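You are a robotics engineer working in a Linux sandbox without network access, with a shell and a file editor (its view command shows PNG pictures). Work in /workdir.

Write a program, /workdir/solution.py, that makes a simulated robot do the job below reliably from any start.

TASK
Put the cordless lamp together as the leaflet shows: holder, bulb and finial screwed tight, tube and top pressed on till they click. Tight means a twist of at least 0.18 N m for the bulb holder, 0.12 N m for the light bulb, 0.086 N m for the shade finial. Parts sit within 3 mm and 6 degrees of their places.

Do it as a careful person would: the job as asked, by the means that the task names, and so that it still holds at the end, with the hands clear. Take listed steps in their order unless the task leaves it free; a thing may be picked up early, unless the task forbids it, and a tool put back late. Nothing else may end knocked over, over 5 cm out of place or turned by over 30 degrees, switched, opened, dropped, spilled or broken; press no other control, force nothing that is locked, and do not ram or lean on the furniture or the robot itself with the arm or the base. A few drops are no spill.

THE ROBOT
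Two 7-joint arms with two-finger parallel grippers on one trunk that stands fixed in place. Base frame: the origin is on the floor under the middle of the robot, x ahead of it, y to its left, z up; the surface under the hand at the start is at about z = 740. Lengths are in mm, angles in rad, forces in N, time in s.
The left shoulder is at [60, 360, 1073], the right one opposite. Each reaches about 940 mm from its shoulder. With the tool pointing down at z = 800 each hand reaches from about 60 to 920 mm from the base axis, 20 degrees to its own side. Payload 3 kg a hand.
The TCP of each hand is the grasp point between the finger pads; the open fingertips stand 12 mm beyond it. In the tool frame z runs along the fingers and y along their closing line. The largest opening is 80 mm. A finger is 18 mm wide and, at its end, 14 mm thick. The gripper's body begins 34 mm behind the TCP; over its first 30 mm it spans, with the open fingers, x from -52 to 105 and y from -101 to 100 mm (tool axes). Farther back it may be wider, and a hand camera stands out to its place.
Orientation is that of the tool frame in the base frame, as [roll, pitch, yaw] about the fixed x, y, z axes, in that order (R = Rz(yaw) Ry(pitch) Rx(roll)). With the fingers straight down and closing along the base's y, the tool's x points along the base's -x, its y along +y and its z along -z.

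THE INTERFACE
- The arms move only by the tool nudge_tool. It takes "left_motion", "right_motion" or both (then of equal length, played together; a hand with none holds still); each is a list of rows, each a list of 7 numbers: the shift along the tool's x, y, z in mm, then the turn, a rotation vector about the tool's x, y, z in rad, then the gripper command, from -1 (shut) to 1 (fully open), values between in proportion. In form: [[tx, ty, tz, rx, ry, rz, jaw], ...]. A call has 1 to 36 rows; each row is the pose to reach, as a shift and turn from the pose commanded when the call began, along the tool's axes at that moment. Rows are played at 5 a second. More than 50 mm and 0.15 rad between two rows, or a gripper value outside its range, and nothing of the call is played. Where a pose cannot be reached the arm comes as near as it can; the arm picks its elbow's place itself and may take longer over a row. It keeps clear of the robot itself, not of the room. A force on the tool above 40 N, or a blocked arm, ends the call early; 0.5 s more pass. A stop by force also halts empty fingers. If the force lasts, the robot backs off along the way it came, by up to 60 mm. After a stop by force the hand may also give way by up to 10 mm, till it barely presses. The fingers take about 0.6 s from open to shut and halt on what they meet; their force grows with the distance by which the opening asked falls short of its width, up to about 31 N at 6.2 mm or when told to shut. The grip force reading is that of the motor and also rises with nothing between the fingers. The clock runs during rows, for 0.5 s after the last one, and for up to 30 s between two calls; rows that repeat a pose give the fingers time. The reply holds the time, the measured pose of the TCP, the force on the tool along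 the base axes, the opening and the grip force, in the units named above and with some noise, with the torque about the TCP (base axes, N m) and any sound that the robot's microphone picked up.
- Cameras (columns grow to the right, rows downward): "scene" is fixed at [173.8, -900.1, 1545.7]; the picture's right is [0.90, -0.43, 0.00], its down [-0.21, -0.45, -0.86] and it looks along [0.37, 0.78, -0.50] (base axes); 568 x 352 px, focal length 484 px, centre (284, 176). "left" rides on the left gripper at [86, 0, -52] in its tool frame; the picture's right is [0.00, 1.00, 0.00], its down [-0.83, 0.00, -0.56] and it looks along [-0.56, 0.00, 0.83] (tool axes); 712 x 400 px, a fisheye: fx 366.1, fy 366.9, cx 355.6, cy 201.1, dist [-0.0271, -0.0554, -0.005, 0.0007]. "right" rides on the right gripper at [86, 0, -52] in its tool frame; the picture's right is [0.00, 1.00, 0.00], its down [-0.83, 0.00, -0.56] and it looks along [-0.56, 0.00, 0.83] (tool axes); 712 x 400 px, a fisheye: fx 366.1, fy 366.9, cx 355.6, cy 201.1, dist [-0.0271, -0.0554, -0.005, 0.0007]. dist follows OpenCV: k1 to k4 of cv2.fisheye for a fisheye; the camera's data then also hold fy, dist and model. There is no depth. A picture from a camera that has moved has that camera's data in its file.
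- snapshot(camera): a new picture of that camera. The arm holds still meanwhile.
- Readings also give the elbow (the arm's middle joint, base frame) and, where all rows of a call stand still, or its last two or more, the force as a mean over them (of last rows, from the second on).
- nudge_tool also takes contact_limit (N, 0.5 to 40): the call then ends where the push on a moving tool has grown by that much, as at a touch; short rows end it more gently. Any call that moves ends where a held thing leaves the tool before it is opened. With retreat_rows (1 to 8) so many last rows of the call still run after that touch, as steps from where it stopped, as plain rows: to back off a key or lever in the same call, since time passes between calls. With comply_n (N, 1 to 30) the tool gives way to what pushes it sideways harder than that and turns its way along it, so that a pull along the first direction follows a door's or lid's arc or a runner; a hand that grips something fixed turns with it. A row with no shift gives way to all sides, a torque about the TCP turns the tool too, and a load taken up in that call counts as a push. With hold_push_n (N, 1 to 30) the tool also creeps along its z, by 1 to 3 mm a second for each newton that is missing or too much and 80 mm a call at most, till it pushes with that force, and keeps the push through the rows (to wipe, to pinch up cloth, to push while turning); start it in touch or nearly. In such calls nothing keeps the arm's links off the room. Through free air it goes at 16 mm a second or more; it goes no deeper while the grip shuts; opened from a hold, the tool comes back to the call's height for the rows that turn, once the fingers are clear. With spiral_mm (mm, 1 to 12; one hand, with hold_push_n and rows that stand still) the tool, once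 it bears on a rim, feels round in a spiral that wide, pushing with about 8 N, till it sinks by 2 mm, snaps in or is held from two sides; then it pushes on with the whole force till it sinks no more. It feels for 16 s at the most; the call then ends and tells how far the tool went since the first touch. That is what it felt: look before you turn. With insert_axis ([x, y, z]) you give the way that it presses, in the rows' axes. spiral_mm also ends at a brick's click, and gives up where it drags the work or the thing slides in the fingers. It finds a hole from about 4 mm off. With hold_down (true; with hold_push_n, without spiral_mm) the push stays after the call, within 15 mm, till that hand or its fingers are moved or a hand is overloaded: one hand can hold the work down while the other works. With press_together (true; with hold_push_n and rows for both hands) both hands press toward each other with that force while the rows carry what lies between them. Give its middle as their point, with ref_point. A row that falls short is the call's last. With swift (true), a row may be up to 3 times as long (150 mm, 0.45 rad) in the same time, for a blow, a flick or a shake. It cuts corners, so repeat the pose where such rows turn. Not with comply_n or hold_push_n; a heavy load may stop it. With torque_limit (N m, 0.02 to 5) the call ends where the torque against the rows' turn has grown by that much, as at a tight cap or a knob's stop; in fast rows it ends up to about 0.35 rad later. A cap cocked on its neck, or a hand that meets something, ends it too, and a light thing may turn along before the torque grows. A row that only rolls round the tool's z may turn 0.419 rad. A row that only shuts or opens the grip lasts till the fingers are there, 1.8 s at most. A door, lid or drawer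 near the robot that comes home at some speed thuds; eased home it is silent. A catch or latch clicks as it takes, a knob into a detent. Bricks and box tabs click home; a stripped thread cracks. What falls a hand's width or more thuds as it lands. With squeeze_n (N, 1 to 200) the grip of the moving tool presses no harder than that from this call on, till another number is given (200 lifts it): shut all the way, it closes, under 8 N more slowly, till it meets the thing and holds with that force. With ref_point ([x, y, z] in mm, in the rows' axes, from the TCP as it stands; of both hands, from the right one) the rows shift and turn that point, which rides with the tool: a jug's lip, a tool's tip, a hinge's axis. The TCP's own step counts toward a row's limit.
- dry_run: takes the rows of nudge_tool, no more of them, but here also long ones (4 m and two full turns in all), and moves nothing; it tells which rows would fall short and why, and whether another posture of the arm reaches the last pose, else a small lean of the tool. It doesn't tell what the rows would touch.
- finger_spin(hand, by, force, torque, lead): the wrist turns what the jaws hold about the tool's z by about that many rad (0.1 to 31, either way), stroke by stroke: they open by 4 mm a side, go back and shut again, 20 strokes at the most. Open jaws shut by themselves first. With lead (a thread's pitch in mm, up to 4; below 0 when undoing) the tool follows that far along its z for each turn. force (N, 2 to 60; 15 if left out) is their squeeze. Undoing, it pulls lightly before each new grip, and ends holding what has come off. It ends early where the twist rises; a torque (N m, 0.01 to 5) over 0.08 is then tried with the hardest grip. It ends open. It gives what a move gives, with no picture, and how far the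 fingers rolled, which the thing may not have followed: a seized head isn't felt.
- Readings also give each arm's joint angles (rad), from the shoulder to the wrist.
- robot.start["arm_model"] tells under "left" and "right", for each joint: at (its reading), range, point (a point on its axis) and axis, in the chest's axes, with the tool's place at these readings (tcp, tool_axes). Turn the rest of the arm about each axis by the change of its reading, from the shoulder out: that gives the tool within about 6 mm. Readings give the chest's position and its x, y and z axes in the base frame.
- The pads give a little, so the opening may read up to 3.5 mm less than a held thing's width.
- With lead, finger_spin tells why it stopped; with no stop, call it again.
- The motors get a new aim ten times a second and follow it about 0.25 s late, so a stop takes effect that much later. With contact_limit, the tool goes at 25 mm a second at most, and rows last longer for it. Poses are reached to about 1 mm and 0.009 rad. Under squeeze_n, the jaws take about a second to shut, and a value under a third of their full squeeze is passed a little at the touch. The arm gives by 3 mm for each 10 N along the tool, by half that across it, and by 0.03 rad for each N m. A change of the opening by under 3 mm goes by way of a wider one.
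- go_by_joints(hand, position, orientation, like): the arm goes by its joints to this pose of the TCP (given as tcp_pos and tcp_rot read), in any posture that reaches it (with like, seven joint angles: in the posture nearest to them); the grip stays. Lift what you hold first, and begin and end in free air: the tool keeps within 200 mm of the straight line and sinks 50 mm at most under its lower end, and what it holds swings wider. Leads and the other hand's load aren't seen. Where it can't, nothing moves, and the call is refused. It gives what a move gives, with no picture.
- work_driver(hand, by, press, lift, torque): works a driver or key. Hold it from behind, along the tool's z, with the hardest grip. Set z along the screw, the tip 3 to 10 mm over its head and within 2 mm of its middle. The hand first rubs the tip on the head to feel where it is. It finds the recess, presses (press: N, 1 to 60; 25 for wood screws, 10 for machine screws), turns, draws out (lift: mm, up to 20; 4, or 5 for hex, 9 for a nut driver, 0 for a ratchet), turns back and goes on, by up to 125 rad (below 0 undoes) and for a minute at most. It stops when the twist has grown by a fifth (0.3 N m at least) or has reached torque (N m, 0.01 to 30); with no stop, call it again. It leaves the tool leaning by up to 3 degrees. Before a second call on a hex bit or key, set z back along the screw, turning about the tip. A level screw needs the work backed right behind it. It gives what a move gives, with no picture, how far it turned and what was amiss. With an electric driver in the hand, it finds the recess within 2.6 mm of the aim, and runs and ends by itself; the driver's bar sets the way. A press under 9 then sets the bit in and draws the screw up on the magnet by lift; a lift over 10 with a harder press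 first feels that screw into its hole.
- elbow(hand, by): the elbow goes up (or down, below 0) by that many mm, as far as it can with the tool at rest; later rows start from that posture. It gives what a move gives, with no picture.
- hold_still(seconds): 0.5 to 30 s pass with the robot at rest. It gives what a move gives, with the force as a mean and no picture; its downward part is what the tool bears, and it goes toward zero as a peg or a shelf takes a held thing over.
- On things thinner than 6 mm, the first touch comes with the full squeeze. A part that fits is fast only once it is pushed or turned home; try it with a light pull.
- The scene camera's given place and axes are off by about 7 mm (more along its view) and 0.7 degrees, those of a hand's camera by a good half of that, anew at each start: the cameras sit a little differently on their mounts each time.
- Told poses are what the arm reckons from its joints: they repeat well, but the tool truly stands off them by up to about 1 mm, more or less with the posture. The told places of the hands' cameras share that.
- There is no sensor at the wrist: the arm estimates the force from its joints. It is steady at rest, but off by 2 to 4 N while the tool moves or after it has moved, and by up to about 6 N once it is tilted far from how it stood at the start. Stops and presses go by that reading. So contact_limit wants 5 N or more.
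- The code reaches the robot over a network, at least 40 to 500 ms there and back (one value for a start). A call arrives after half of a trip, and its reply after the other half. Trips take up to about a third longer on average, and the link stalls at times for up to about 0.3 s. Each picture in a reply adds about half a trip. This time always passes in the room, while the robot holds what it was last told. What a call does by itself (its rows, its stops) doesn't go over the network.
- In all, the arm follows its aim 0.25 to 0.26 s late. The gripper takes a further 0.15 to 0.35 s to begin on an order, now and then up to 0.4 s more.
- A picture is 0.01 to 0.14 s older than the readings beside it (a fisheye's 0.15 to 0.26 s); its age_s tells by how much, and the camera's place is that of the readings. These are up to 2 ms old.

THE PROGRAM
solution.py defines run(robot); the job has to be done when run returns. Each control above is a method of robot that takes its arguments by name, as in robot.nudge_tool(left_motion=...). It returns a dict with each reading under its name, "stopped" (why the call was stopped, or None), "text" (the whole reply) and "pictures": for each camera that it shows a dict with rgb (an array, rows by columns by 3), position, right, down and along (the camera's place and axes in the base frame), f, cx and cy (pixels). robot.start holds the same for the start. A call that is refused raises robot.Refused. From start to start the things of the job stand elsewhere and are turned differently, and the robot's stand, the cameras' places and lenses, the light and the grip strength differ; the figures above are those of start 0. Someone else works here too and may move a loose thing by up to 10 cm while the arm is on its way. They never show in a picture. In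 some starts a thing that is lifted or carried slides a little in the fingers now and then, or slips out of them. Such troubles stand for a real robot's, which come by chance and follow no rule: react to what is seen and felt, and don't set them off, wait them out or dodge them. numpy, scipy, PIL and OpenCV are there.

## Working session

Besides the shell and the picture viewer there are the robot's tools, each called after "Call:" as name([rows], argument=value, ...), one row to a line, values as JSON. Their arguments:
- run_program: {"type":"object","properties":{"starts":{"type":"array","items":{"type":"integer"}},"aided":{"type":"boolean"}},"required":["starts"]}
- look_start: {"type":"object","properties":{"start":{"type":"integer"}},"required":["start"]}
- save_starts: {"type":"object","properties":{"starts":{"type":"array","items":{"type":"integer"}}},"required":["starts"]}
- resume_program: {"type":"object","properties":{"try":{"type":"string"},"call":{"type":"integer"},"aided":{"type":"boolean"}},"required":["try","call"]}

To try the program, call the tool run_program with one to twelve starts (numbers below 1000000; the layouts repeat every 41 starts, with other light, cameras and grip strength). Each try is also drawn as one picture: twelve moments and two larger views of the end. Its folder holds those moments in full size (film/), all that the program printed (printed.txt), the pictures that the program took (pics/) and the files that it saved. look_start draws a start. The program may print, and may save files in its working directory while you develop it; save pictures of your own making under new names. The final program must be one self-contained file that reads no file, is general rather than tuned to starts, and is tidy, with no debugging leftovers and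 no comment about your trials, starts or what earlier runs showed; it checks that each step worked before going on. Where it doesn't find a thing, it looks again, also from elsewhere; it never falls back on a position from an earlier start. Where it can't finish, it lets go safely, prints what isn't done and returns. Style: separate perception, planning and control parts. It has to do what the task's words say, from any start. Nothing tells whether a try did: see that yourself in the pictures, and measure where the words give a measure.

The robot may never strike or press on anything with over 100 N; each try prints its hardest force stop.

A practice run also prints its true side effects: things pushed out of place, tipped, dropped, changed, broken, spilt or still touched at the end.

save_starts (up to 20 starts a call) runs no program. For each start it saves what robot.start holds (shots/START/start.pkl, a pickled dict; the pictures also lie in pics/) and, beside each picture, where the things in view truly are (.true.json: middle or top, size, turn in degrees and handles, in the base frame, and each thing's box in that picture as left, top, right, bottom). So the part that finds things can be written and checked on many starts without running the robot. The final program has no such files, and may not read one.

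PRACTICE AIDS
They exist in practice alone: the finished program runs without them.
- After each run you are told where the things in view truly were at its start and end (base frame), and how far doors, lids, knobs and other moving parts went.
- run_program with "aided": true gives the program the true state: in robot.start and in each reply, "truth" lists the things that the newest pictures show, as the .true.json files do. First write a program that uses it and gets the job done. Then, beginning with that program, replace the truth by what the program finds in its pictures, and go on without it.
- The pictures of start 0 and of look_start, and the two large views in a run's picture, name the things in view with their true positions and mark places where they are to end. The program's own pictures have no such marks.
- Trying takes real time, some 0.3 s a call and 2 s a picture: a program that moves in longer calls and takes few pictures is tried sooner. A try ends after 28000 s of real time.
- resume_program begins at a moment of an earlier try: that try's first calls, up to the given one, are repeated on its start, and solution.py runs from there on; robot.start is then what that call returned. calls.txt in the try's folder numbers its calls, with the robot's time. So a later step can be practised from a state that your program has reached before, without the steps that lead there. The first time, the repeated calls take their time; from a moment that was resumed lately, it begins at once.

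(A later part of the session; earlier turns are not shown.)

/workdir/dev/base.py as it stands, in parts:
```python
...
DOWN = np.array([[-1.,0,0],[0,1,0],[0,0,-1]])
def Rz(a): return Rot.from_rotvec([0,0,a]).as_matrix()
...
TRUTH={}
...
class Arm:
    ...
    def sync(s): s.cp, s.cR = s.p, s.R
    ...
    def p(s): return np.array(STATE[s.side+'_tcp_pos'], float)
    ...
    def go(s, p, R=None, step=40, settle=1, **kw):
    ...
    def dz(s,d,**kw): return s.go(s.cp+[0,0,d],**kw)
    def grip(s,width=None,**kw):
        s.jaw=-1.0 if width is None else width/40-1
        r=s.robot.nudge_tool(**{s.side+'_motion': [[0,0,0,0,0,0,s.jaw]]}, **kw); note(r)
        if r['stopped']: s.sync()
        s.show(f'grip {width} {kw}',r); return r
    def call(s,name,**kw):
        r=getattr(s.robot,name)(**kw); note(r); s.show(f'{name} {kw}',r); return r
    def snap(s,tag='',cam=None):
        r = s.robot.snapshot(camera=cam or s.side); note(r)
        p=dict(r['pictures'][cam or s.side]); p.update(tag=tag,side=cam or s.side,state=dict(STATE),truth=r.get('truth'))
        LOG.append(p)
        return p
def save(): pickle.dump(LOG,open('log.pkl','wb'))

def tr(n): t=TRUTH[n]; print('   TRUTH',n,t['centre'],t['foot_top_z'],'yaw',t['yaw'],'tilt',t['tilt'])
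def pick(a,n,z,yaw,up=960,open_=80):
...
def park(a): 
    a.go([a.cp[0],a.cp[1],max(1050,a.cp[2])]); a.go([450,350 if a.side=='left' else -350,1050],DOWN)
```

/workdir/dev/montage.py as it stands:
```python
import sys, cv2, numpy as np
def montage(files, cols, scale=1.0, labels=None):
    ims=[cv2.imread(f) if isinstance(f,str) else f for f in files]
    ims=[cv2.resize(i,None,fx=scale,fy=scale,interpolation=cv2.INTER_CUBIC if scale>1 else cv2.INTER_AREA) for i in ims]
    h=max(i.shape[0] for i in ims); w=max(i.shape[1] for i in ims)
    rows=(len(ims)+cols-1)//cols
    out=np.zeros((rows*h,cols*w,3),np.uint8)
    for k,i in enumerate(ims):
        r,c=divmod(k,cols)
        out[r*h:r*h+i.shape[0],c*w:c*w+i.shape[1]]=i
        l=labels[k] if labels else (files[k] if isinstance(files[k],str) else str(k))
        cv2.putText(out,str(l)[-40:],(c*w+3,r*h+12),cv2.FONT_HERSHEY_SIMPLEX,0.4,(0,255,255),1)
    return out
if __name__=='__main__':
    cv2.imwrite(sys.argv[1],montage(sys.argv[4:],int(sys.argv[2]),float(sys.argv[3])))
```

Call:
run_program(starts=[13], aided=true)

```text
start 13: the program ran to its end; ended at 124 s after 104 calls; force stops 0; side effects: none; picture: runs/006_start13/film.png
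truly, at the start (base frame, mm): seat disc middle [481.0, -127.0, 747.0], turned 140.0 degrees; pear vase middle [554.0, 226.0, 769.0], turned 123.0 degrees; spacer ring middle [841.0, 282.0, 745.0], turned 31.0 degrees; round bead middle [604.0, 108.0, 757.0], turned -61.0 degrees; gallery dish middle [650.0, 355.0, 747.0], turned -22.0 degrees; lamp shade middle [709.0, -347.0, 794.0], turned 144.0 degrees; bulb holder middle [643.0, 209.0, 756.0], turned -72.0 degrees; light bulb middle [495.0, -208.0, 770.0], turned 139.0 degrees; opal tube middle [650.0, -173.0, 785.0], turned 6.0 degrees; studded top middle [427.0, -376.0, 762.0], turned -108.0 degrees; shade finial middle [389.0, -206.0, 754.0], turned -97.0 degrees; lamp foot middle [678.0, -50.0, 816.0], turned -90.0 degrees; leaflet middle [937.0, -50.0, 873.0], turned -90.0 degrees
truly, at the end (base frame, mm): seat disc middle [678.0, -51.0, 768.0], turned -123.0 degrees; pear vase middle [678.0, -50.0, 804.0], turned 93.0 degrees; spacer ring middle [678.0, -50.0, 838.0], turned 8.0 degrees; round bead middle [678.0, -50.0, 861.0], turned -93.0 degrees; gallery dish middle [679.0, -50.0, 885.0], turned -50.0 degrees; lamp shade middle [709.0, -347.0, 794.0], turned 144.0 degrees; bulb holder middle [643.0, 209.0, 756.0], turned -72.0 degrees; light bulb middle [495.0, -208.0, 770.0], turned 139.0 degrees; opal tube middle [650.0, -173.0, 785.0], turned 6.0 degrees; studded top middle [427.0, -376.0, 762.0], turned -108.0 degrees; shade finial middle [389.0, -206.0, 754.0], turned -97.0 degrees; lamp foot middle [678.0, -50.0, 816.0], turned -90.0 degrees; leaflet middle [937.0, -50.0, 873.0], turned -90.0 degrees; espresso cup middle [660.0, -550.0, 768.0], turned -90.0 degrees; espresso spoon middle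 [557.0, -637.0, 755.0], turned -90.0 degrees; espresso spoon middle [593.0, -637.0, 755.0], turned -90.0 degrees
 -0.25, 0.16] w 40.1 36.9 None []
[98.8] left grip 80 {} -> [678.5 -50.3 862. ] F [0.1, -3.2, -0.1] T [0.44, -0.22, 0.14] w 80.0 0.0 None []
[100.0] left go [678.5  -50.27 930.  ] {} -> [678.3 -49.8 930.2] F [-1.4, -0.9, 0.4] T [0.13, -0.26, 0.11] w 80.0 0.0 None []
   TRUTH round bead [678.0, -50.0, 861.0] [844.0, 878.0] yaw -93.0 tilt 0
   TRUTH lamp foot [678.0, -50.0, 816.0] [740.0, 892.0] yaw -90.0 tilt 0
[101.2] left go [678.42 -50.08 960.  ] {} -> [678.3 -50.1 959.7] F [-1.4, -1.0, -1.3] T [0.09, -0.21, 0.07] w 80.0 0.1 None []
[104.3] left go [650. 355. 960.] {} -> [649.9 355.4 958.9] F [-0.3, -1.7, 0.0] T [0.16, -0.17, 0.12] w 80.0 0.1 None []
[106.2] left go [650. 355. 774.] {} -> [650.1 355.4 773.1] F [0.2, -1.9, 0.9] T [0.25, -0.11, 0.08] w 80.0 0.1 None []
[107.5] left go [650. 355. 753.] {} -> [650.5 354.2 752.7] F [-1.2, -2.1, -1.1] T [0.23, -0.22, 0.12] w 80.0 0.0 None []
[109.8] left grip None {} -> [650.5 354.3 752.8] F [-0.3, -1.8, 0.0] T [0.21, -0.12, 0.09] w 58.3 41.0 None []
[112.0] left go [650. 355. 960.] {} -> [650.2 354.7 959.3] F [0.2, -1.8, -1.3] T [0.3, 0.01, 0.03] w 58.3 41.4 None []
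[115.0] left go [678.44 -50.24 960.  ] {} -> [677.5 -49.4 960.9] F [-1.1, -1.3, -0.5] T [0.18, -0.2, 0.0] w 58.3 41.0 None []
[116.2] left go [678.44 -50.24 919.8 ] {} -> [678.8 -50.1 920. ] F [-1.2, -0.7, -1.8] T [0.14, -0.14, 0.14] w 58.3 41.0 None []
[117.4] left go [678.44 -50.24 907.8 ] {} -> [677.9 -49.9 908.4] F [-0.6, -1.4, -0.7] T [0.14, -0.2, 0.12] w 58.3 40.7 None []
[119.6] left go [678.44 -50.24 896.8 ] {'contact_limit': 6} -> [678.6 -50.1 896.6] F [-0.8, -1.3, -0.6] T [0.09, -0.17, 0.14] w 58.3 40.5 None []
[121.2] left go [678.5  -50.18 880.  ] {'contact_limit': 10} -> [678.9 -50.5 890.6] F [0.2, 0.1, -0.3] T [0.0, -0.14, 0.18] w 58.3 40.9 stopped in row 5 (left hand): the force on the tool changed by as much as was asked; the commanded pose now lies on the row's line, as far along as the tool got ["stopped in row 5 (left hand): the force on the tool changed by as much as was asked; the commanded pose now lies on the row's line, as far along as the tool got"]
[122.5] left grip 80 {} -> [678.9 -50.5 890.5] F [-0.1, -0.2, -1.3] T [0.01, -0.16, 0.18] w 80.0 0.0 None []
[123.5] left go [678.9 -50.5 930. ] {} -> [679.4 -51.  930. ] F [-0.2, -1.6, 0.7] T [0.2, -0.21, 0.13] w 80.0 0.0 None []
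   TRUTH gallery dish [679.0, -50.0, 885.0] [878.0, 892.0] yaw -50.0 tilt 0
   TRUTH lamp foot [678.0, -50.0, 816.0] [740.0, 892.0] yaw -90.0 tilt 0
```

```bash
cd /workdir; d=$(ls -d runs/*/ | tail -1); grep -E "TRUTH|grip|contact|spiral" $d/printed.txt | cut -c1-220; cat > dev/sheet.py <<'E'
import cv2,glob,sys,pickle,re
sys.path.insert(0,'/workdir/dev')
from montage import montage
L=pickle.load(open(sys.argv[1]+'/log.pkl','rb'))
S=[(i,p) for i,p in enumerate(L) if re.search(sys.argv[2],p['tag'])]
cv2.imwrite(sys.argv[3] if len(sys.argv)>3 else 'view/a.png',montage([p['rgb'][:,156:556,::-1].copy() for i,p in S],int(sys.argv[4]) if len(sys.argv)>4 else 5,float(sys.argv[5]) if len(sys.argv)>5 else 0.8,[f"{i} {p['tag']}" for i,p in S]))
E
python3 dev/sheet.py $d 'rod|low|placed' view/a.png 4
```

```text
[11.6] right grip None {} -> [ 480.6 -127.6  753.7] F [0.8, -0.6, 1.3] T [-0.12, 0.1, 0.15] w 50.9 41.4 None []
[21.8] right go [678.43 -49.82 897.7 ] {'contact_limit': 6} -> [678.2 -49.5 897.5] F [0.6, -1.2, 1.9] T [0.06, 0.22, 0.23] w 50.9 41.3 None []
[24.2] right go [678.34 -49.69 862.  ] {'contact_limit': 10} -> [678.  -49.6 862.1] F [-0.1, -1.4, 0.2] T [-0.02, 0.02, 0.14] w 50.9 40.7 None []
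[25.6] right grip 80 {} -> [678.1 -49.6 862.3] F [0.8, -0.9, -0.3] T [-0.11, 0.08, 0.11] w 80.0 0.0 None []
   TRUTH seat disc [678.0, -51.0, 768.0] [762.0, 775.0] yaw -123.0 tilt 0
   TRUTH lamp foot [678.0, -50.0, 816.0] [740.0, 892.0] yaw -90.0 tilt 0
[39.7] left grip None {} -> [554.3 225.5 764.2] F [-0.2, -0.4, 0.0] T [-0.03, -0.21, 0.21] w 55.9 41.1 None []
[48.6] left go [678.26 -50.14 908.2 ] {'contact_limit': 6} -> [678.8 -49.8 908.1] F [-0.1, -1.4, -1.5] T [0.17, 0.01, 0.08] w 55.9 40.9 None []
[50.8] left go [678.48 -50.01 875.  ] {'contact_limit': 10} -> [679.1 -49.8 875.6] F [-0.1, -2.0, -1.3] T [0.14, 0.03, 0.0] w 55.9 41.6 None []
[52.2] left grip 80 {} -> [679.2 -49.8 875.8] F [0.5, -0.1, -0.3] T [-0.07, 0.1, -0.02] w 79.8 0.1 None []
   TRUTH pear vase [678.0, -50.0, 804.0] [775.0, 833.0] yaw 93.0 tilt 0
   TRUTH lamp foot [678.0, -50.0, 816.0] [740.0, 892.0] yaw -90.0 tilt 0
[62.4] left grip None {} -> [840.7 282.3 754.2] F [-0.9, 0.3, 0.1] T [-0.01, -0.23, 0.09] w 31.7 40.8 None []
[71.9] left go [677.74 -49.86 898.2 ] {'contact_limit': 6} -> [677.8 -49.9 897.6] F [-0.2, -0.8, -1.6] T [0.04, -0.05, 0.2] w 31.7 40.9 None []
[74.4] left go [677.76 -49.87 862.  ] {'contact_limit': 10} -> [678.4 -49.6 862.4] F [-0.5, -0.3, -0.6] T [-0.04, -0.12, 0.21] w 31.7 41.0 None []
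[76.2] left grip 80 {} -> [678.3 -49.7 862.3] F [0.2, -0.7, -0.2] T [-0.01, -0.05, 0.18] w 80.0 0.0 None []
   TRUTH spacer ring [678.0, -50.0, 838.0] [833.0, 844.0] yaw 8.0 tilt 0
   TRUTH lamp foot [678.0, -50.0, 816.0] [740.0, 892.0] yaw -90.0 tilt 0
[86.0] left grip None {} -> [604.2 108.2 757.1] F [-1.0, -2.2, -0.3] T [0.16, -0.23, 0.11] w 40.7 38.9 None []
[94.8] left go [678.18 -50.1  901.1 ] {'contact_limit': 6} -> [679.  -50.5 901.3] F [-0.1, -0.3, -1.6] T [0.11, -0.11, 0.14] w 40.1 37.0 None []
[97.2] left go [678.51 -50.26 862.  ] {'contact_limit': 10} -> [678.5 -50.3 861.9] F [-0.2, -1.8, -0.7] T [0.27, -0.25, 0.16] w 40.1 36.9 None []
[98.8] left grip 80 {} -> [678.5 -50.3 862. ] F [0.1, -3.2, -0.1] T [0.44, -0.22, 0.14] w 80.0 0.0 None []
   TRUTH round bead [678.0, -50.0, 861.0] [844.0, 878.0] yaw -93.0 tilt 0
   TRUTH lamp foot [678.0, -50.0, 816.0] [740.0, 892.0] yaw -90.0 tilt 0
[109.8] left grip None {} -> [650.5 354.3 752.8] F [-0.3, -1.8, 0.0] T [0.21, -0.12, 0.09] w 58.3 41.0 None []
[119.6] left go [678.44 -50.24 896.8 ] {'contact_limit': 6} -> [678.6 -50.1 896.6] F [-0.8, -1.3, -0.6] T [0.09, -0.17, 0.14] w 58.3 40.5 None []
[121.2] left go [678.5  -50.18 880.  ] {'contact_limit': 10} -> [678.9 -50.5 890.6] F [0.2, 0.1, -0.3] T [0.0, -0.14, 0.18] w 58.3 40.9 stopped in row 5 (left hand): the force on the tool changed by as much as was asked;
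[122.5] left grip 80 {} -> [678.9 -50.5 890.5] F [-0.1, -0.2, -1.3] T [0.01, -0.16, 0.18] w 80.0 0.0 None []
   TRUTH gallery dish [679.0, -50.0, 885.0] [878.0, 892.0] yaw -50.0 tilt 0
   TRUTH lamp foot [678.0, -50.0, 816.0] [740.0, 892.0] yaw -90.0 tilt 0
```

View /workdir/view/a.png

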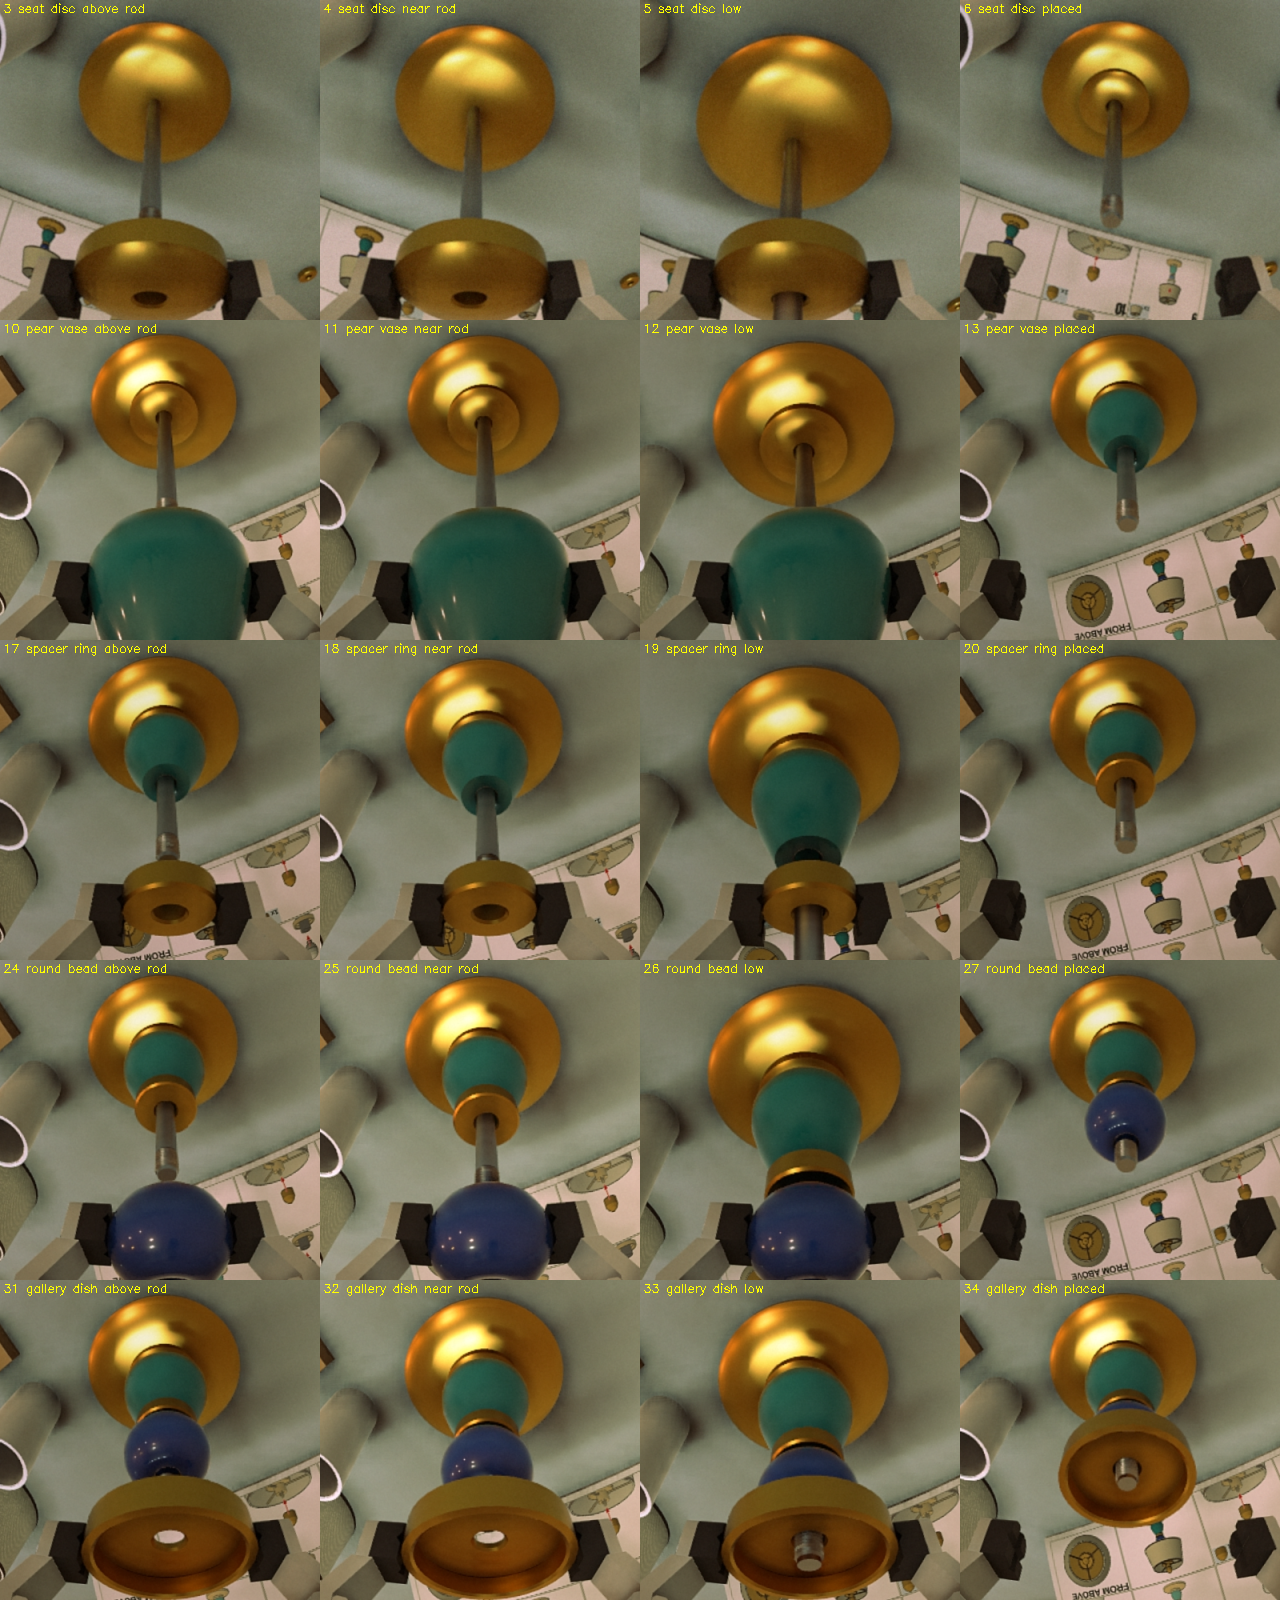

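```bash
cd /workdir; cp dev/base.py solution.py; cat >> solution.py <<'E'
def run(robot):
  try:
    L,R=Arm(robot,'left'),Arm(robot,'right')
    F=np.array([678,-50,0.])
    a=L; n='bulb holder'
    TRUTH.setdefault(n,dict(centre=[643,209,756],foot_top_z=[740,772]))
    h,off=pick(a,n,766,-0.9)
    Rp=Rz(-0.5)@DOWN
    c=F-Rp@off
    a.go(c+[0,0,960],Rp); a.go(c+[0,0,892+h+5],Rp); a.snap(n+' near rod')
    r=a.go(c+[0,0,892+h-12],Rp,step=1.5,contact_limit=6); a.snap(n+' touch'); tr(n)
    a.go(a.cp,hold_push_n=8,settle=4); a.snap(n+' push'); tr(n)
    for k in range(4):
        r=a.call('finger_spin',hand='left',by=6.28,force=20,torque=0.25,lead=1.0); a.sync(); a.snap(n+' spun'); tr(n); tr('lamp foot'); tr('gallery dish')
        print(r['text'])
  finally: save()
E
```

```text
(no output)
```

Call:
resume_program(try="runs/006_start13", call=104, aided=true)

```text
start 13: the program ran to its end; ended at 241 s after 24 calls; force stops 0; side effects: none; picture: runs/007_start13/film.png
truly, at the start (base frame, mm): seat disc middle [481.0, -127.0, 747.0], turned 140.0 degrees; pear vase middle [554.0, 226.0, 769.0], turned 123.0 degrees; spacer ring middle [841.0, 282.0, 745.0], turned 31.0 degrees; round bead middle [604.0, 108.0, 757.0], turned -61.0 degrees; gallery dish middle [650.0, 355.0, 747.0], turned -22.0 degrees; lamp shade middle [709.0, -347.0, 794.0], turned 144.0 degrees; bulb holder middle [643.0, 209.0, 756.0], turned -72.0 degrees; light bulb middle [495.0, -208.0, 770.0], turned 139.0 degrees; opal tube middle [650.0, -173.0, 785.0], turned 6.0 degrees; studded top middle [427.0, -376.0, 762.0], turned -108.0 degrees; shade finial middle [389.0, -206.0, 754.0], turned -97.0 degrees; lamp foot middle [678.0, -50.0, 816.0],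 turned -90.0 degrees; leaflet middle [937.0, -50.0, 873.0], turned -90.0 degrees
truly, at the end (base frame, mm): seat disc middle [678.0, -51.0, 768.0], turned -123.0 degrees; pear vase middle [678.0, -50.0, 804.0], turned 93.0 degrees; spacer ring middle [678.0, -50.0, 838.0], turned 8.0 degrees; round bead middle [678.0, -50.0, 861.0], turned -94.0 degrees; gallery dish middle [678.0, -50.0, 885.0], turned -50.0 degrees; lamp shade middle [709.0, -347.0, 794.0], turned 144.0 degrees; bulb holder middle [678.0, -50.0, 898.0], turned -58.0 degrees; light bulb middle [495.0, -208.0, 770.0], turned 139.0 degrees; opal tube middle [650.0, -173.0, 785.0], turned 6.0 degrees; studded top middle [427.0, -376.0, 762.0], turned -108.0 degrees; shade finial middle [389.0, -206.0, 754.0], turned -97.0 degrees; lamp foot middle [678.0, -50.0, 816.0], turned -90.0 degrees; leaflet middle [937.0, -50.0, 873.0], turned -90.0 degrees; espresso cup middle [660.0, -550.0, 768.0], turned -90.0 degrees; espresso spoon middle [557.0, -637.0, 755.0], turned -90.0 degrees; espresso spoon middle [593.0, -637.0, 755.0], turned -90.0 degrees
one ['fingers rolled: 6.283', 'strokes: 3']
   TRUTH bulb holder [678.0, -50.0, 898.0] [882.0, 914.0] yaw -49.0 tilt 0
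   TRUTH lamp foot [678.0, -50.0, 816.0] [740.0, 892.0] yaw -90.0 tilt 0
   TRUTH gallery dish [678.0, -50.0, 885.0] [878.0, 892.0] yaw -50.0 tilt 0
clock: 218.2
left_tcp_pos: [677.7, -50.0, 909.0]
left_tcp_rot: [3.136, -0.002, -0.494]
left_force: [-0.9, -1.4, -1.3]
left_mean force: [-1.04, -1.43, -1.09]
left_torque: [0.26, -0.19, -0.08]
left_gripper_width: 42.6
left_grasp_force: 0.1
left_joint angles: [0.154, 0.887, 0.63, 1.307, -0.529, 1.11, -2.8]
left_elbow: [335.9, 268.1, 1220.9]
right_tcp_pos: [449.9, -349.8, 1049.7]
right_tcp_rot: [-3.136, 0.004, 3.141]
right_force: [0.7, -0.6, 0.4]
right_mean force: [0.62, -0.25, 0.46]
right_torque: [-0.09, 0.05, 0.09]
right_gripper_width: 80.0
right_grasp_force: 0.1
right_joint angles: [0.113, -0.463, -0.082, 2.599, -0.049, 1.004, 0.066]
right_elbow: [-6.1, -373.9, 1391.9]
chest position: [0.2, 0.0, 1073.1]
chest axes: [[1.0, 0.0, 0.0], [0.0, 1.0, 0.0], [0.0, 0.0, 1.0]]
fingers rolled: 6.283
strokes: 3
[240.5] left finger_spin {'hand': 'left', 'by': 6.28, 'force': 20, 'torque': 0.25, 'lead': 1.0} -> [678.1 -50.2 909.3] F [-0.8, -1.3, 0.2] T [0.06, -0.25, 0.09] w 42.6 0.2 the twist at the wrist rose to the torque asked for ['fingers rolled: 0.035', 'strokes: 2', 'stopped: the twist at the wrist rose to the torque asked for']
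   TRUTH bulb holder [678.0, -50.0, 898.0] [882.0, 914.0] yaw -58.0 tilt 0
   TRUTH lamp foot [678.0, -50.0, 816.0] [740.0, 892.0] yaw -90.0 tilt 0
   TRUTH gallery dish [678.0, -50.0, 885.0] [878.0, 892.0] yaw -50.0 tilt 0
clock: 240.5
left_tcp_pos: [678.1, -50.2, 909.3]
left_tcp_rot: [-3.131, 0.009, 2.466]
left_force: [-0.8, -1.3, 0.2]
left_mean force: [-0.68, -1.05, -0.12]
left_torque: [0.06, -0.25, 0.09]
left_gripper_width: 42.6
left_grasp_force: 0.2
left_joint angles: [0.483, 0.78, 0.14, 1.333, -0.101, 1.028, -0.04]
left_elbow: [302.9, 220.0, 1240.1]
right_tcp_pos: [449.9, -349.8, 1049.7]
right_tcp_rot: [-3.136, 0.004, 3.141]
right_force: [-0.6, -1.4, 0.5]
right_mean force: [-0.47, -1.24, 0.66]
right_torque: [-0.04, -0.07, 0.26]
right_gripper_width: 80.0
right_grasp_force: 0.1
right_joint angles: [0.113, -0.463, -0.082, 2.599, -0.049, 1.004, 0.066]
right_elbow: [-6.1, -373.9, 1391.9]
chest position: [0.2, 0.0, 1073.1]
chest axes: [[1.0, 0.0, 0.0], [0.0, 1.0, 0.0], [0.0, 0.0, 1.0]]
fingers rolled: 0.035
strokes: 2
stopped: the twist at the wrist rose to the torque asked for
```

```bash
cd /workdir; d=$(ls -d runs/*/ | tail -1); echo $d; grep -vE "^(left_|right_|chest|clock)" $d/printed.txt | cut -c1-620; cat $d/calls.txt | tail -30
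```

```text
runs/007_start13/
[124.7] left go [679.2 -51.  960. ] {} -> [679.  -50.6 959.8] F [-1.4, -1.4, 0.1] T [0.15, -0.24, 0.07] w 80.0 0.0 None []
[126.9] left go [643. 209. 960.] {} -> [643.5 209.7 959.3] F [-0.7, -1.5, -0.7] T [0.2, -0.1, 0.09] w 80.0 0.0 None []
[128.8] left go [643. 209. 792.] {} -> [642.4 208.7 791.8] F [-0.7, -1.8, 0.3] T [0.2, -0.18, 0.0] w 80.0 0.1 None []
[130.1] left go [643. 209. 766.] {} -> [643.1 209.4 766.3] F [-0.9, -1.1, -0.3] T [0.12, -0.15, 0.14] w 80.0 0.1 None []
[131.7] left grip None {} -> [643.  209.3 766.1] F [-1.0, -1.4, 0.1] T [0.16, -0.17, 0.14] w 27.2 41.5 None []
[133.7] left go [643. 209. 960.] {} -> [642.8 208.4 960.3] F [-0.8, -1.2, -0.5] T [0.15, -0.19, 0.05] w 27.2 41.3 None []
[136.1] left go [677.79 -49.89 960.  ] {} -> [677.6 -49.7 959.2] F [-0.1, -0.4, -1.6] T [0.08, -0.1, 0.14] w 27.2 41.4 None []
[137.1] left go [677.79 -49.89 923.1 ] {} -> [677.7 -49.6 922.7] F [-1.2, 0.2, -0.6] T [-0.01, -0.23, 0.13] w 27.2 41.7 None []
[139.7] left go [677.79 -49.89 906.1 ] {'contact_limit': 6} -> [678.3 -50.4 912.4] F [0.8, -1.6, 0.5] T [0.11, -0.06, 0.07] w 27.2 40.5 stopped in row 9 (left hand): the force on the tool changed by as much as was asked; the commanded pose now lies on the row's line, as far along as the tool got ["stopped in row 9 (left hand): the force on the tool changed by as much as was asked; the commanded pose now lies on the row's line, as far along as the tool got"]
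   TRUTH bulb holder [678.0, -50.0, 902.0] [886.0, 918.0] yaw -49.0 tilt 0
[141.5] left go [678.3 -50.4 912.4] {'hold_push_n': 8} -> [678.3 -50.3 912.4] F [1.1, -1.8, 7.5] T [0.14, -0.01, 0.05] w 27.2 40.8 None []
   TRUTH bulb holder [678.0, -50.0, 902.0] [886.0, 918.0] yaw -49.0 tilt 0
[161.2] left finger_spin {'hand': 'left', 'by': 6.28, 'force': 20, 'torque': 0.25, 'lead': 1.0} -> [678.1 -50.2 911.6] F [-1.6, -0.9, -0.7] T [0.14, -0.3, 0.01] w 42.6 0.0 None ['fingers rolled: 6.283', 'strokes: 3']
   TRUTH bulb holder [678.0, -50.0, 901.0] [885.0, 917.0] yaw -49.0 tilt 0
   TRUTH lamp foot [678.0, -50.0, 816.0] [740.0, 892.0] yaw -90.0 tilt 0
   TRUTH gallery dish [678.0, -50.0, 885.0] [878.0, 892.0] yaw -50.0 tilt 0
fingers rolled: 6.283
strokes: 3
[189.9] left finger_spin {'hand': 'left', 'by': 6.28, 'force': 20, 'torque': 0.25, 'lead': 1.0} -> [678.1 -49.8 909.8] F [-1.6, 0.1, 0.7] T [-0.01, -0.15, 0.05] w 42.6 0.1 None ['fingers rolled: 6.283', 'strokes: 3']
   TRUTH bulb holder [678.0, -50.0, 899.0] [883.0, 915.0] yaw -49.0 tilt 0
   TRUTH lamp foot [678.0, -50.0, 816.0] [740.0, 892.0] yaw -90.0 tilt 0
   TRUTH gallery dish [678.0, -50.0, 885.0] [878.0, 892.0] yaw -50.0 tilt 0
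fingers rolled: 6.283
strokes: 3
[218.2] left finger_spin {'hand': 'left', 'by': 6.28, 'force': 20, 'torque': 0.25, 'lead': 1.0} -> [677.7 -50.  909. ] F [-0.9, -1.4, -1.3] T [0.26, -0.19, -0.08] w 42.6 0.1 None ['fingers rolled: 6.283', 'strokes: 3']
   TRUTH bulb holder [678.0, -50.0, 898.0] [882.0, 914.0] yaw -49.0 tilt 0
   TRUTH lamp foot [678.0, -50.0, 816.0] [740.0, 892.0] yaw -90.0 tilt 0
   TRUTH gallery dish [678.0, -50.0, 885.0] [878.0, 892.0] yaw -50.0 tilt 0
fingers rolled: 6.283
strokes: 3
[240.5] left finger_spin {'hand': 'left', 'by': 6.28, 'force': 20, 'torque': 0.25, 'lead': 1.0} -> [678.1 -50.2 909.3] F [-0.8, -1.3, 0.2] T [0.06, -0.25, 0.09] w 42.6 0.2 the twist at the wrist rose to the torque asked for ['fingers rolled: 0.035', 'strokes: 2', 'stopped: the twist at the wrist rose to the torque asked for']
   TRUTH bulb holder [678.0, -50.0, 898.0] [882.0, 914.0] yaw -58.0 tilt 0
   TRUTH lamp foot [678.0, -50.0, 816.0] [740.0, 892.0] yaw -90.0 tilt 0
   TRUTH gallery dish [678.0, -50.0, 885.0] [878.0, 892.0] yaw -50.0 tilt 0
fingers rolled: 0.035
strokes: 2
stopped: the twist at the wrist rose to the torque asked for
99 119.6 s nudge_tool
100 121.2 s nudge_tool
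101 121.2 s snapshot
102 122.5 s nudge_tool
103 123.5 s nudge_tool
104 123.7 s snapshot
105 124.7 s nudge_tool
106 126.9 s nudge_tool
107 128.8 s nudge_tool
108 128.8 s snapshot
109 130.1 s nudge_tool
110 130.2 s snapshot
111 131.7 s nudge_tool
112 131.8 s snapshot
113 133.7 s nudge_tool
114 136.1 s nudge_tool
115 137.1 s nudge_tool
116 137.2 s snapshot
117 139.7 s nudge_tool
118 139.8 s snapshot
119 141.5 s nudge_tool
120 141.6 s snapshot
121 161.2 s finger_spin
122 161.3 s snapshot
123 189.9 s finger_spin
124 190.0 s snapshot
125 218.2 s finger_spin
126 218.3 s snapshot
127 240.5 s finger_spin
128 240.6 s snapshot
```

```bash
cd /workdir; cp dev/base.py solution.py; cat >> solution.py <<'E'
def run(robot):
  try:
    L,R=Arm(robot,'left'),Arm(robot,'right')
    a=L; n='bulb holder'
    for tq in (0.25,0.3,0.4,0.5,0.7,1.0,1.5):
        r=a.call('finger_spin',hand='left',by=2,force=20,torque=tq,lead=1.0); a.sync(); a.snap(n+' spun'); tr(n); tr('lamp foot'); tr('gallery dish')
  finally: save()
E
```

```text
(no output)
```

Call:
resume_program(try="runs/007_start13", call=128, aided=true)

```text
start 13: the program ran to its end; ended at 374 s after 14 calls; force stops 0; side effects: none; picture: runs/008_start13/film.png
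truly, at the start (base frame, mm): seat disc middle [481.0, -127.0, 747.0], turned 140.0 degrees; pear vase middle [554.0, 226.0, 769.0], turned 123.0 degrees; spacer ring middle [841.0, 282.0, 745.0], turned 31.0 degrees; round bead middle [604.0, 108.0, 757.0], turned -61.0 degrees; gallery dish middle [650.0, 355.0, 747.0], turned -22.0 degrees; lamp shade middle [709.0, -347.0, 794.0], turned 144.0 degrees; bulb holder middle [643.0, 209.0, 756.0], turned -72.0 degrees; light bulb middle [495.0, -208.0, 770.0], turned 139.0 degrees; opal tube middle [650.0, -173.0, 785.0], turned 6.0 degrees; studded top middle [427.0, -376.0, 762.0], turned -108.0 degrees; shade finial middle [389.0, -206.0, 754.0], turned -97.0 degrees; lamp foot middle [678.0, -50.0, 816.0], turned -90.0 degrees; leaflet middle [937.0, -50.0, 873.0], turned -90.0 degrees
truly, at the end (base frame, mm): seat disc middle [677.0, -51.0, 768.0], turned -131.0 degrees; pear vase middle [677.0, -50.0, 804.0], turned 84.0 degrees; spacer ring middle [677.0, -50.0, 838.0], turned -3.0 degrees; round bead middle [677.0, -50.0, 861.0], turned -106.0 degrees; gallery dish middle [677.0, -50.0, 885.0], turned -64.0 degrees; lamp shade middle [709.0, -347.0, 794.0], turned 144.0 degrees; bulb holder middle [676.0, -50.0, 898.0], turned -81.0 degrees; light bulb middle [495.0, -208.0, 770.0], turned 139.0 degrees; opal tube middle [650.0, -173.0, 785.0], turned 6.0 degrees; studded top middle [427.0, -376.0, 762.0], turned -108.0 degrees; shade finial middle [389.0, -206.0, 754.0], turned -97.0 degrees; lamp foot middle [676.0, -50.0, 816.0], turned -98.0 degrees; leaflet middle [937.0, -50.0, 873.0], turned -90.0 degrees; espresso cup middle [660.0, -550.0, 768.0], turned -90.0 degrees; espresso spoon middle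 [557.0, -637.0, 755.0], turned -90.0 degrees; espresso spoon middle [593.0, -637.0, 755.0], turned -90.0 degrees
olled: 0.367', 'strokes: 2', 'stopped: the twist at the wrist rose to the torque asked for']
   TRUTH bulb holder [678.0, -50.0, 898.0] [882.0, 914.0] yaw -66.0 tilt 0
   TRUTH lamp foot [678.0, -50.0, 816.0] [740.0, 892.0] yaw -90.0 tilt 0
   TRUTH gallery dish [678.0, -50.0, 885.0] [878.0, 892.0] yaw -51.0 tilt 0
[285.6] left finger_spin {'hand': 'left', 'by': 2, 'force': 20, 'torque': 0.4, 'lead': 1.0} -> [678.8 -50.2 909.6] F [0.1, -2.2, -0.4] T [0.17, -0.04, 0.06] w 42.0 0.0 None ['fingers rolled: 2.007', 'strokes: 3']
   TRUTH bulb holder [677.0, -50.0, 898.0] [882.0, 914.0] yaw -73.0 tilt 0
   TRUTH lamp foot [677.0, -50.0, 816.0] [740.0, 892.0] yaw -94.0 tilt 0
   TRUTH gallery dish [677.0, -50.0, 885.0] [878.0, 892.0] yaw -56.0 tilt 0
[303.3] left finger_spin {'hand': 'left', 'by': 2, 'force': 20, 'torque': 0.5, 'lead': 1.0} -> [676.1 -49.4 910.2] F [-0.4, -1.4, -0.9] T [0.13, -0.18, 0.09] w 41.6 0.1 None ['fingers rolled: 2.007', 'strokes: 2']
   TRUTH bulb holder [677.0, -50.0, 898.0] [882.0, 914.0] yaw -76.0 tilt 0
   TRUTH lamp foot [677.0, -50.0, 816.0] [740.0, 892.0] yaw -95.0 tilt 0
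   TRUTH gallery dish [677.0, -50.0, 885.0] [878.0, 892.0] yaw -59.0 tilt 0
[327.1] left finger_spin {'hand': 'left', 'by': 2, 'force': 20, 'torque': 0.7, 'lead': 1.0} -> [676.2 -49.4 910.9] F [1.1, -2.0, -1.2] T [0.3, 0.05, 0.1] w 43.3 0.1 None ['fingers rolled: 2.007', 'strokes: 2']
   TRUTH bulb holder [677.0, -50.0, 898.0] [882.0, 914.0] yaw -78.0 tilt 0
   TRUTH lamp foot [677.0, -50.0, 816.0] [740.0, 892.0] yaw -96.0 tilt 0
   TRUTH gallery dish [677.0, -50.0, 885.0] [878.0, 892.0] yaw -61.0 tilt 0
[350.7] left finger_spin {'hand': 'left', 'by': 2, 'force': 20, 'torque': 1.0, 'lead': 1.0} -> [676.6 -49.9 911.8] F [-1.1, -2.0, 1.2] T [0.14, -0.2, -0.03] w 42.6 0.1 None ['fingers rolled: 2.007', 'strokes: 2']
   TRUTH bulb holder [676.0, -50.0, 898.0] [882.0, 914.0] yaw -80.0 tilt 0
   TRUTH lamp foot [677.0, -50.0, 816.0] [740.0, 892.0] yaw -97.0 tilt 0
   TRUTH gallery dish [677.0, -50.0, 885.0] [878.0, 892.0] yaw -63.0 tilt 0
[374.2] left finger_spin {'hand': 'left', 'by': 2, 'force': 20, 'torque': 1.5, 'lead': 1.0} -> [675.8 -49.3 912.7] F [-0.5, -1.6, -0.4] T [0.2, -0.13, 0.08] w 41.8 0.0 None ['fingers rolled: 2.007', 'strokes: 2']
   TRUTH bulb holder [676.0, -50.0, 898.0] [882.0, 914.0] yaw -81.0 tilt 0
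   TRUTH lamp foot [676.0, -50.0, 816.0] [740.0, 892.0] yaw -98.0 tilt 0
   TRUTH gallery dish [677.0, -50.0, 885.0] [878.0, 892.0] yaw -64.0 tilt 0
```

```bash
cd /workdir; cp dev/base.py solution.py; cat >> solution.py <<'E'
def run(robot):
  try:
    L,R=Arm(robot,'left'),Arm(robot,'right')
    F=np.array([678,-50,0.])
    L.jaw=0.2; L.dz(60); L.go(L.cp,Rz(1.0)@DOWN); L.go(L.cp,Rz(-0.5)@DOWN); L.snap('bulb holder placed'); park(L)
    a=R; n='light bulb'
    h,off=pick(a,n,782,-1.3,up=1000)
    Rp=Rz(0.4)@DOWN
    c=F-Rp@off
    a.go(c+[0,0,1000],Rp); a.go(c+[0,0,914+h+5],Rp); a.snap(n+' near')
    r=a.go(c+[0,0,914+h-14],Rp,step=1.5,contact_limit=6); a.snap(n+' touch'); tr(n)
    for k in range(5):
        r=a.call('finger_spin',hand='right',by=6.28,force=20,torque=0.18,lead=1.5); a.sync(); a.snap(n+' spun'); tr(n); tr('bulb holder')
        if r['stopped']: break
    a.jaw=0.5; a.dz(70); a.go(a.cp,Rp); a.snap(n+' placed')
    n='opal tube'
    h,off=pick(a,n,815,-0.6,up=1060)
    c=F-Rp@off
    a.go(c+[0,0,1060],Rp); a.go(c+[0,0,892+h+5],Rp,step=15); a.snap(n+' near')
    r=a.go(c+[0,0,882+h-3],Rp,step=1.5,contact_limit=6); a.snap(n+' touch'); tr(n)
    for f in (8,12,16,20,25,30):
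        a.go(a.cp,hold_push_n=f,settle=6); a.snap(n+' push'); tr(n)
    a.dz(5); a.grip(80); a.dz(60); a.snap(n+' placed'); tr(n)
    n='studded top'
    h,off=pick(a,n,756,0,up=1040)
    c=F-Rp@off
    a.go(c+[0,0,1040],Rp); a.go(c+[0,0,972+h+5],Rp,step=15); a.snap(n+' near')
    r=a.go(c+[0,0,972+h-10],Rp,step=1.5,contact_limit=6); a.snap(n+' touch'); tr(n)
    for f in (8,12,16,20,25,30):
        a.go(a.cp,hold_push_n=f,settle=6); a.snap(n+' push'); tr(n)
    a.dz(5); a.grip(80); a.dz(60); a.snap(n+' placed'); tr(n)
  finally: save()
E
```

```text
(no output)
```

Call:
resume_program(try="runs/007_start13", call=128, aided=true)

```text
start 13: the program ran to its end; ended at 439 s after 89 calls; force stops 0; side effects: none; picture: runs/009_start13/film.png
truly, at the start (base frame, mm): seat disc middle [481.0, -127.0, 747.0], turned 140.0 degrees; pear vase middle [554.0, 226.0, 769.0], turned 123.0 degrees; spacer ring middle [841.0, 282.0, 745.0], turned 31.0 degrees; round bead middle [604.0, 108.0, 757.0], turned -61.0 degrees; gallery dish middle [650.0, 355.0, 747.0], turned -22.0 degrees; lamp shade middle [709.0, -347.0, 794.0], turned 144.0 degrees; bulb holder middle [643.0, 209.0, 756.0], turned -72.0 degrees; light bulb middle [495.0, -208.0, 770.0], turned 139.0 degrees; opal tube middle [650.0, -173.0, 785.0], turned 6.0 degrees; studded top middle [427.0, -376.0, 762.0], turned -108.0 degrees; shade finial middle [389.0, -206.0, 754.0], turned -97.0 degrees; lamp foot middle [678.0, -50.0, 816.0], turned -90.0 degrees; leaflet middle [937.0, -50.0, 873.0], turned -90.0 degrees
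truly, at the end (base frame, mm): seat disc middle [679.0, -51.0, 768.0], turned -123.0 degrees; pear vase middle [679.0, -50.0, 804.0], turned 93.0 degrees; spacer ring middle [679.0, -50.0, 838.0], turned 8.0 degrees; round bead middle [679.0, -50.0, 861.0], turned -94.0 degrees; gallery dish middle [679.0, -50.0, 885.0], turned -51.0 degrees; lamp shade middle [709.0, -347.0, 794.0], turned 144.0 degrees; bulb holder middle [678.0, -50.0, 898.0], turned -65.0 degrees; light bulb middle [678.0, -50.0, 932.0], turned 56.0 degrees; opal tube middle [679.0, -50.0, 927.0], turned 63.0 degrees; studded top middle [679.0, -50.0, 987.0], turned -84.0 degrees; shade finial middle [389.0, -206.0, 754.0], turned -97.0 degrees; lamp foot middle [678.0, -50.0, 816.0], turned -90.0 degrees; leaflet middle [937.0, -50.0, 873.0], turned -90.0 degrees
.8] F [-0.7, -1.7, -0.2] T [-0.03, 0.06, -0.02] w 50.5 41.3 None []
[418.0] right go [677.08 -50.39 991.1 ] {} -> [677.5 -51.1 991. ] F [-0.8, -0.5, 1.5] T [-0.11, 0.11, 0.11] w 50.5 41.1 None []
[420.9] right go [677.08 -50.39 976.1 ] {'contact_limit': 6} -> [677.6 -50.2 980.9] F [0.1, -2.0, 1.1] T [-0.02, 0.12, 0.11] w 50.5 41.2 stopped in row 11 (right hand): the force on the tool changed by as much as was asked; the commanded pose now lies on the row's line, as far along as the tool got ["stopped in row 11 (right hand): the force on the tool changed by as much as was asked; the commanded pose now lies on the row's line, as far along as the tool got"]
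   TRUTH studded top [678.0, -50.0, 988.0] [966.0, 1011.0] yaw -84.0 tilt 1
[423.1] right go [677.6 -50.2 980.9] {'hold_push_n': 8} -> [678.2 -49.9 980.5] F [-1.5, -1.5, 8.2] T [-0.21, 0.07, 0.11] w 50.5 40.7 None []
   TRUTH studded top [679.0, -50.0, 988.0] [966.0, 1011.0] yaw -84.0 tilt 1
[425.2] right go [678.2 -49.9 980.5] {'hold_push_n': 12} -> [678.2 -50.3 979.3] F [-0.2, -1.9, 12.2] T [-0.48, 0.22, 0.14] w 50.5 40.0 None ['heard: snap']
   TRUTH studded top [679.0, -50.0, 987.0] [965.0, 1009.0] yaw -84.0 tilt 0
[427.4] right go [678.2 -50.3 979.3] {'hold_push_n': 16} -> [678.3 -50.3 979.3] F [-1.9, -1.9, 15.2] T [-0.51, 0.19, 0.09] w 50.5 40.9 None []
   TRUTH studded top [679.0, -50.0, 987.0] [965.0, 1009.0] yaw -84.0 tilt 0
[429.6] right go [678.3 -50.3 979.3] {'hold_push_n': 20} -> [678.4 -50.2 979.3] F [-3.5, -4.0, 19.7] T [-0.38, 0.21, 0.06] w 50.5 41.0 None []
   TRUTH studded top [679.0, -50.0, 987.0] [965.0, 1009.0] yaw -84.0 tilt 0
[431.8] right go [678.4 -50.2 979.3] {'hold_push_n': 25} -> [678.5 -50.2 979.2] F [-3.5, -5.0, 23.9] T [-0.2, 0.15, 0.08] w 50.5 41.1 None []
   TRUTH studded top [679.0, -50.0, 987.0] [965.0, 1009.0] yaw -84.0 tilt 0
[434.0] right go [678.5 -50.2 979.2] {'hold_push_n': 30} -> [678.4 -50.  978.8] F [-4.0, -4.5, 29.0] T [-0.21, 0.35, 0.11] w 50.5 40.7 None []
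   TRUTH studded top [679.0, -50.0, 987.0] [965.0, 1009.0] yaw -84.0 tilt 0
[435.2] right go [678.4 -50.  983.8] {} -> [678.4 -50.  978.8] F [-1.6, -3.4, 21.5] T [-0.18, 0.3, 0.1] w 50.5 40.8 None []
[437.2] right grip 80 {} -> [678.2 -50.1 978.8] F [0.7, -0.7, 0.3] T [-0.09, 0.23, 0.11] w 80.0 0.1 None []
[438.4] right go [ 678.4  -50.  1043.8] {} -> [ 678.5  -50.1 1025.6] F [1.9, 0.0, -0.3] T [-0.21, 0.25, 0.09] w 80.0 0.0 None []
   TRUTH studded top [679.0, -50.0, 987.0] [965.0, 1009.0] yaw -84.0 tilt 0
```

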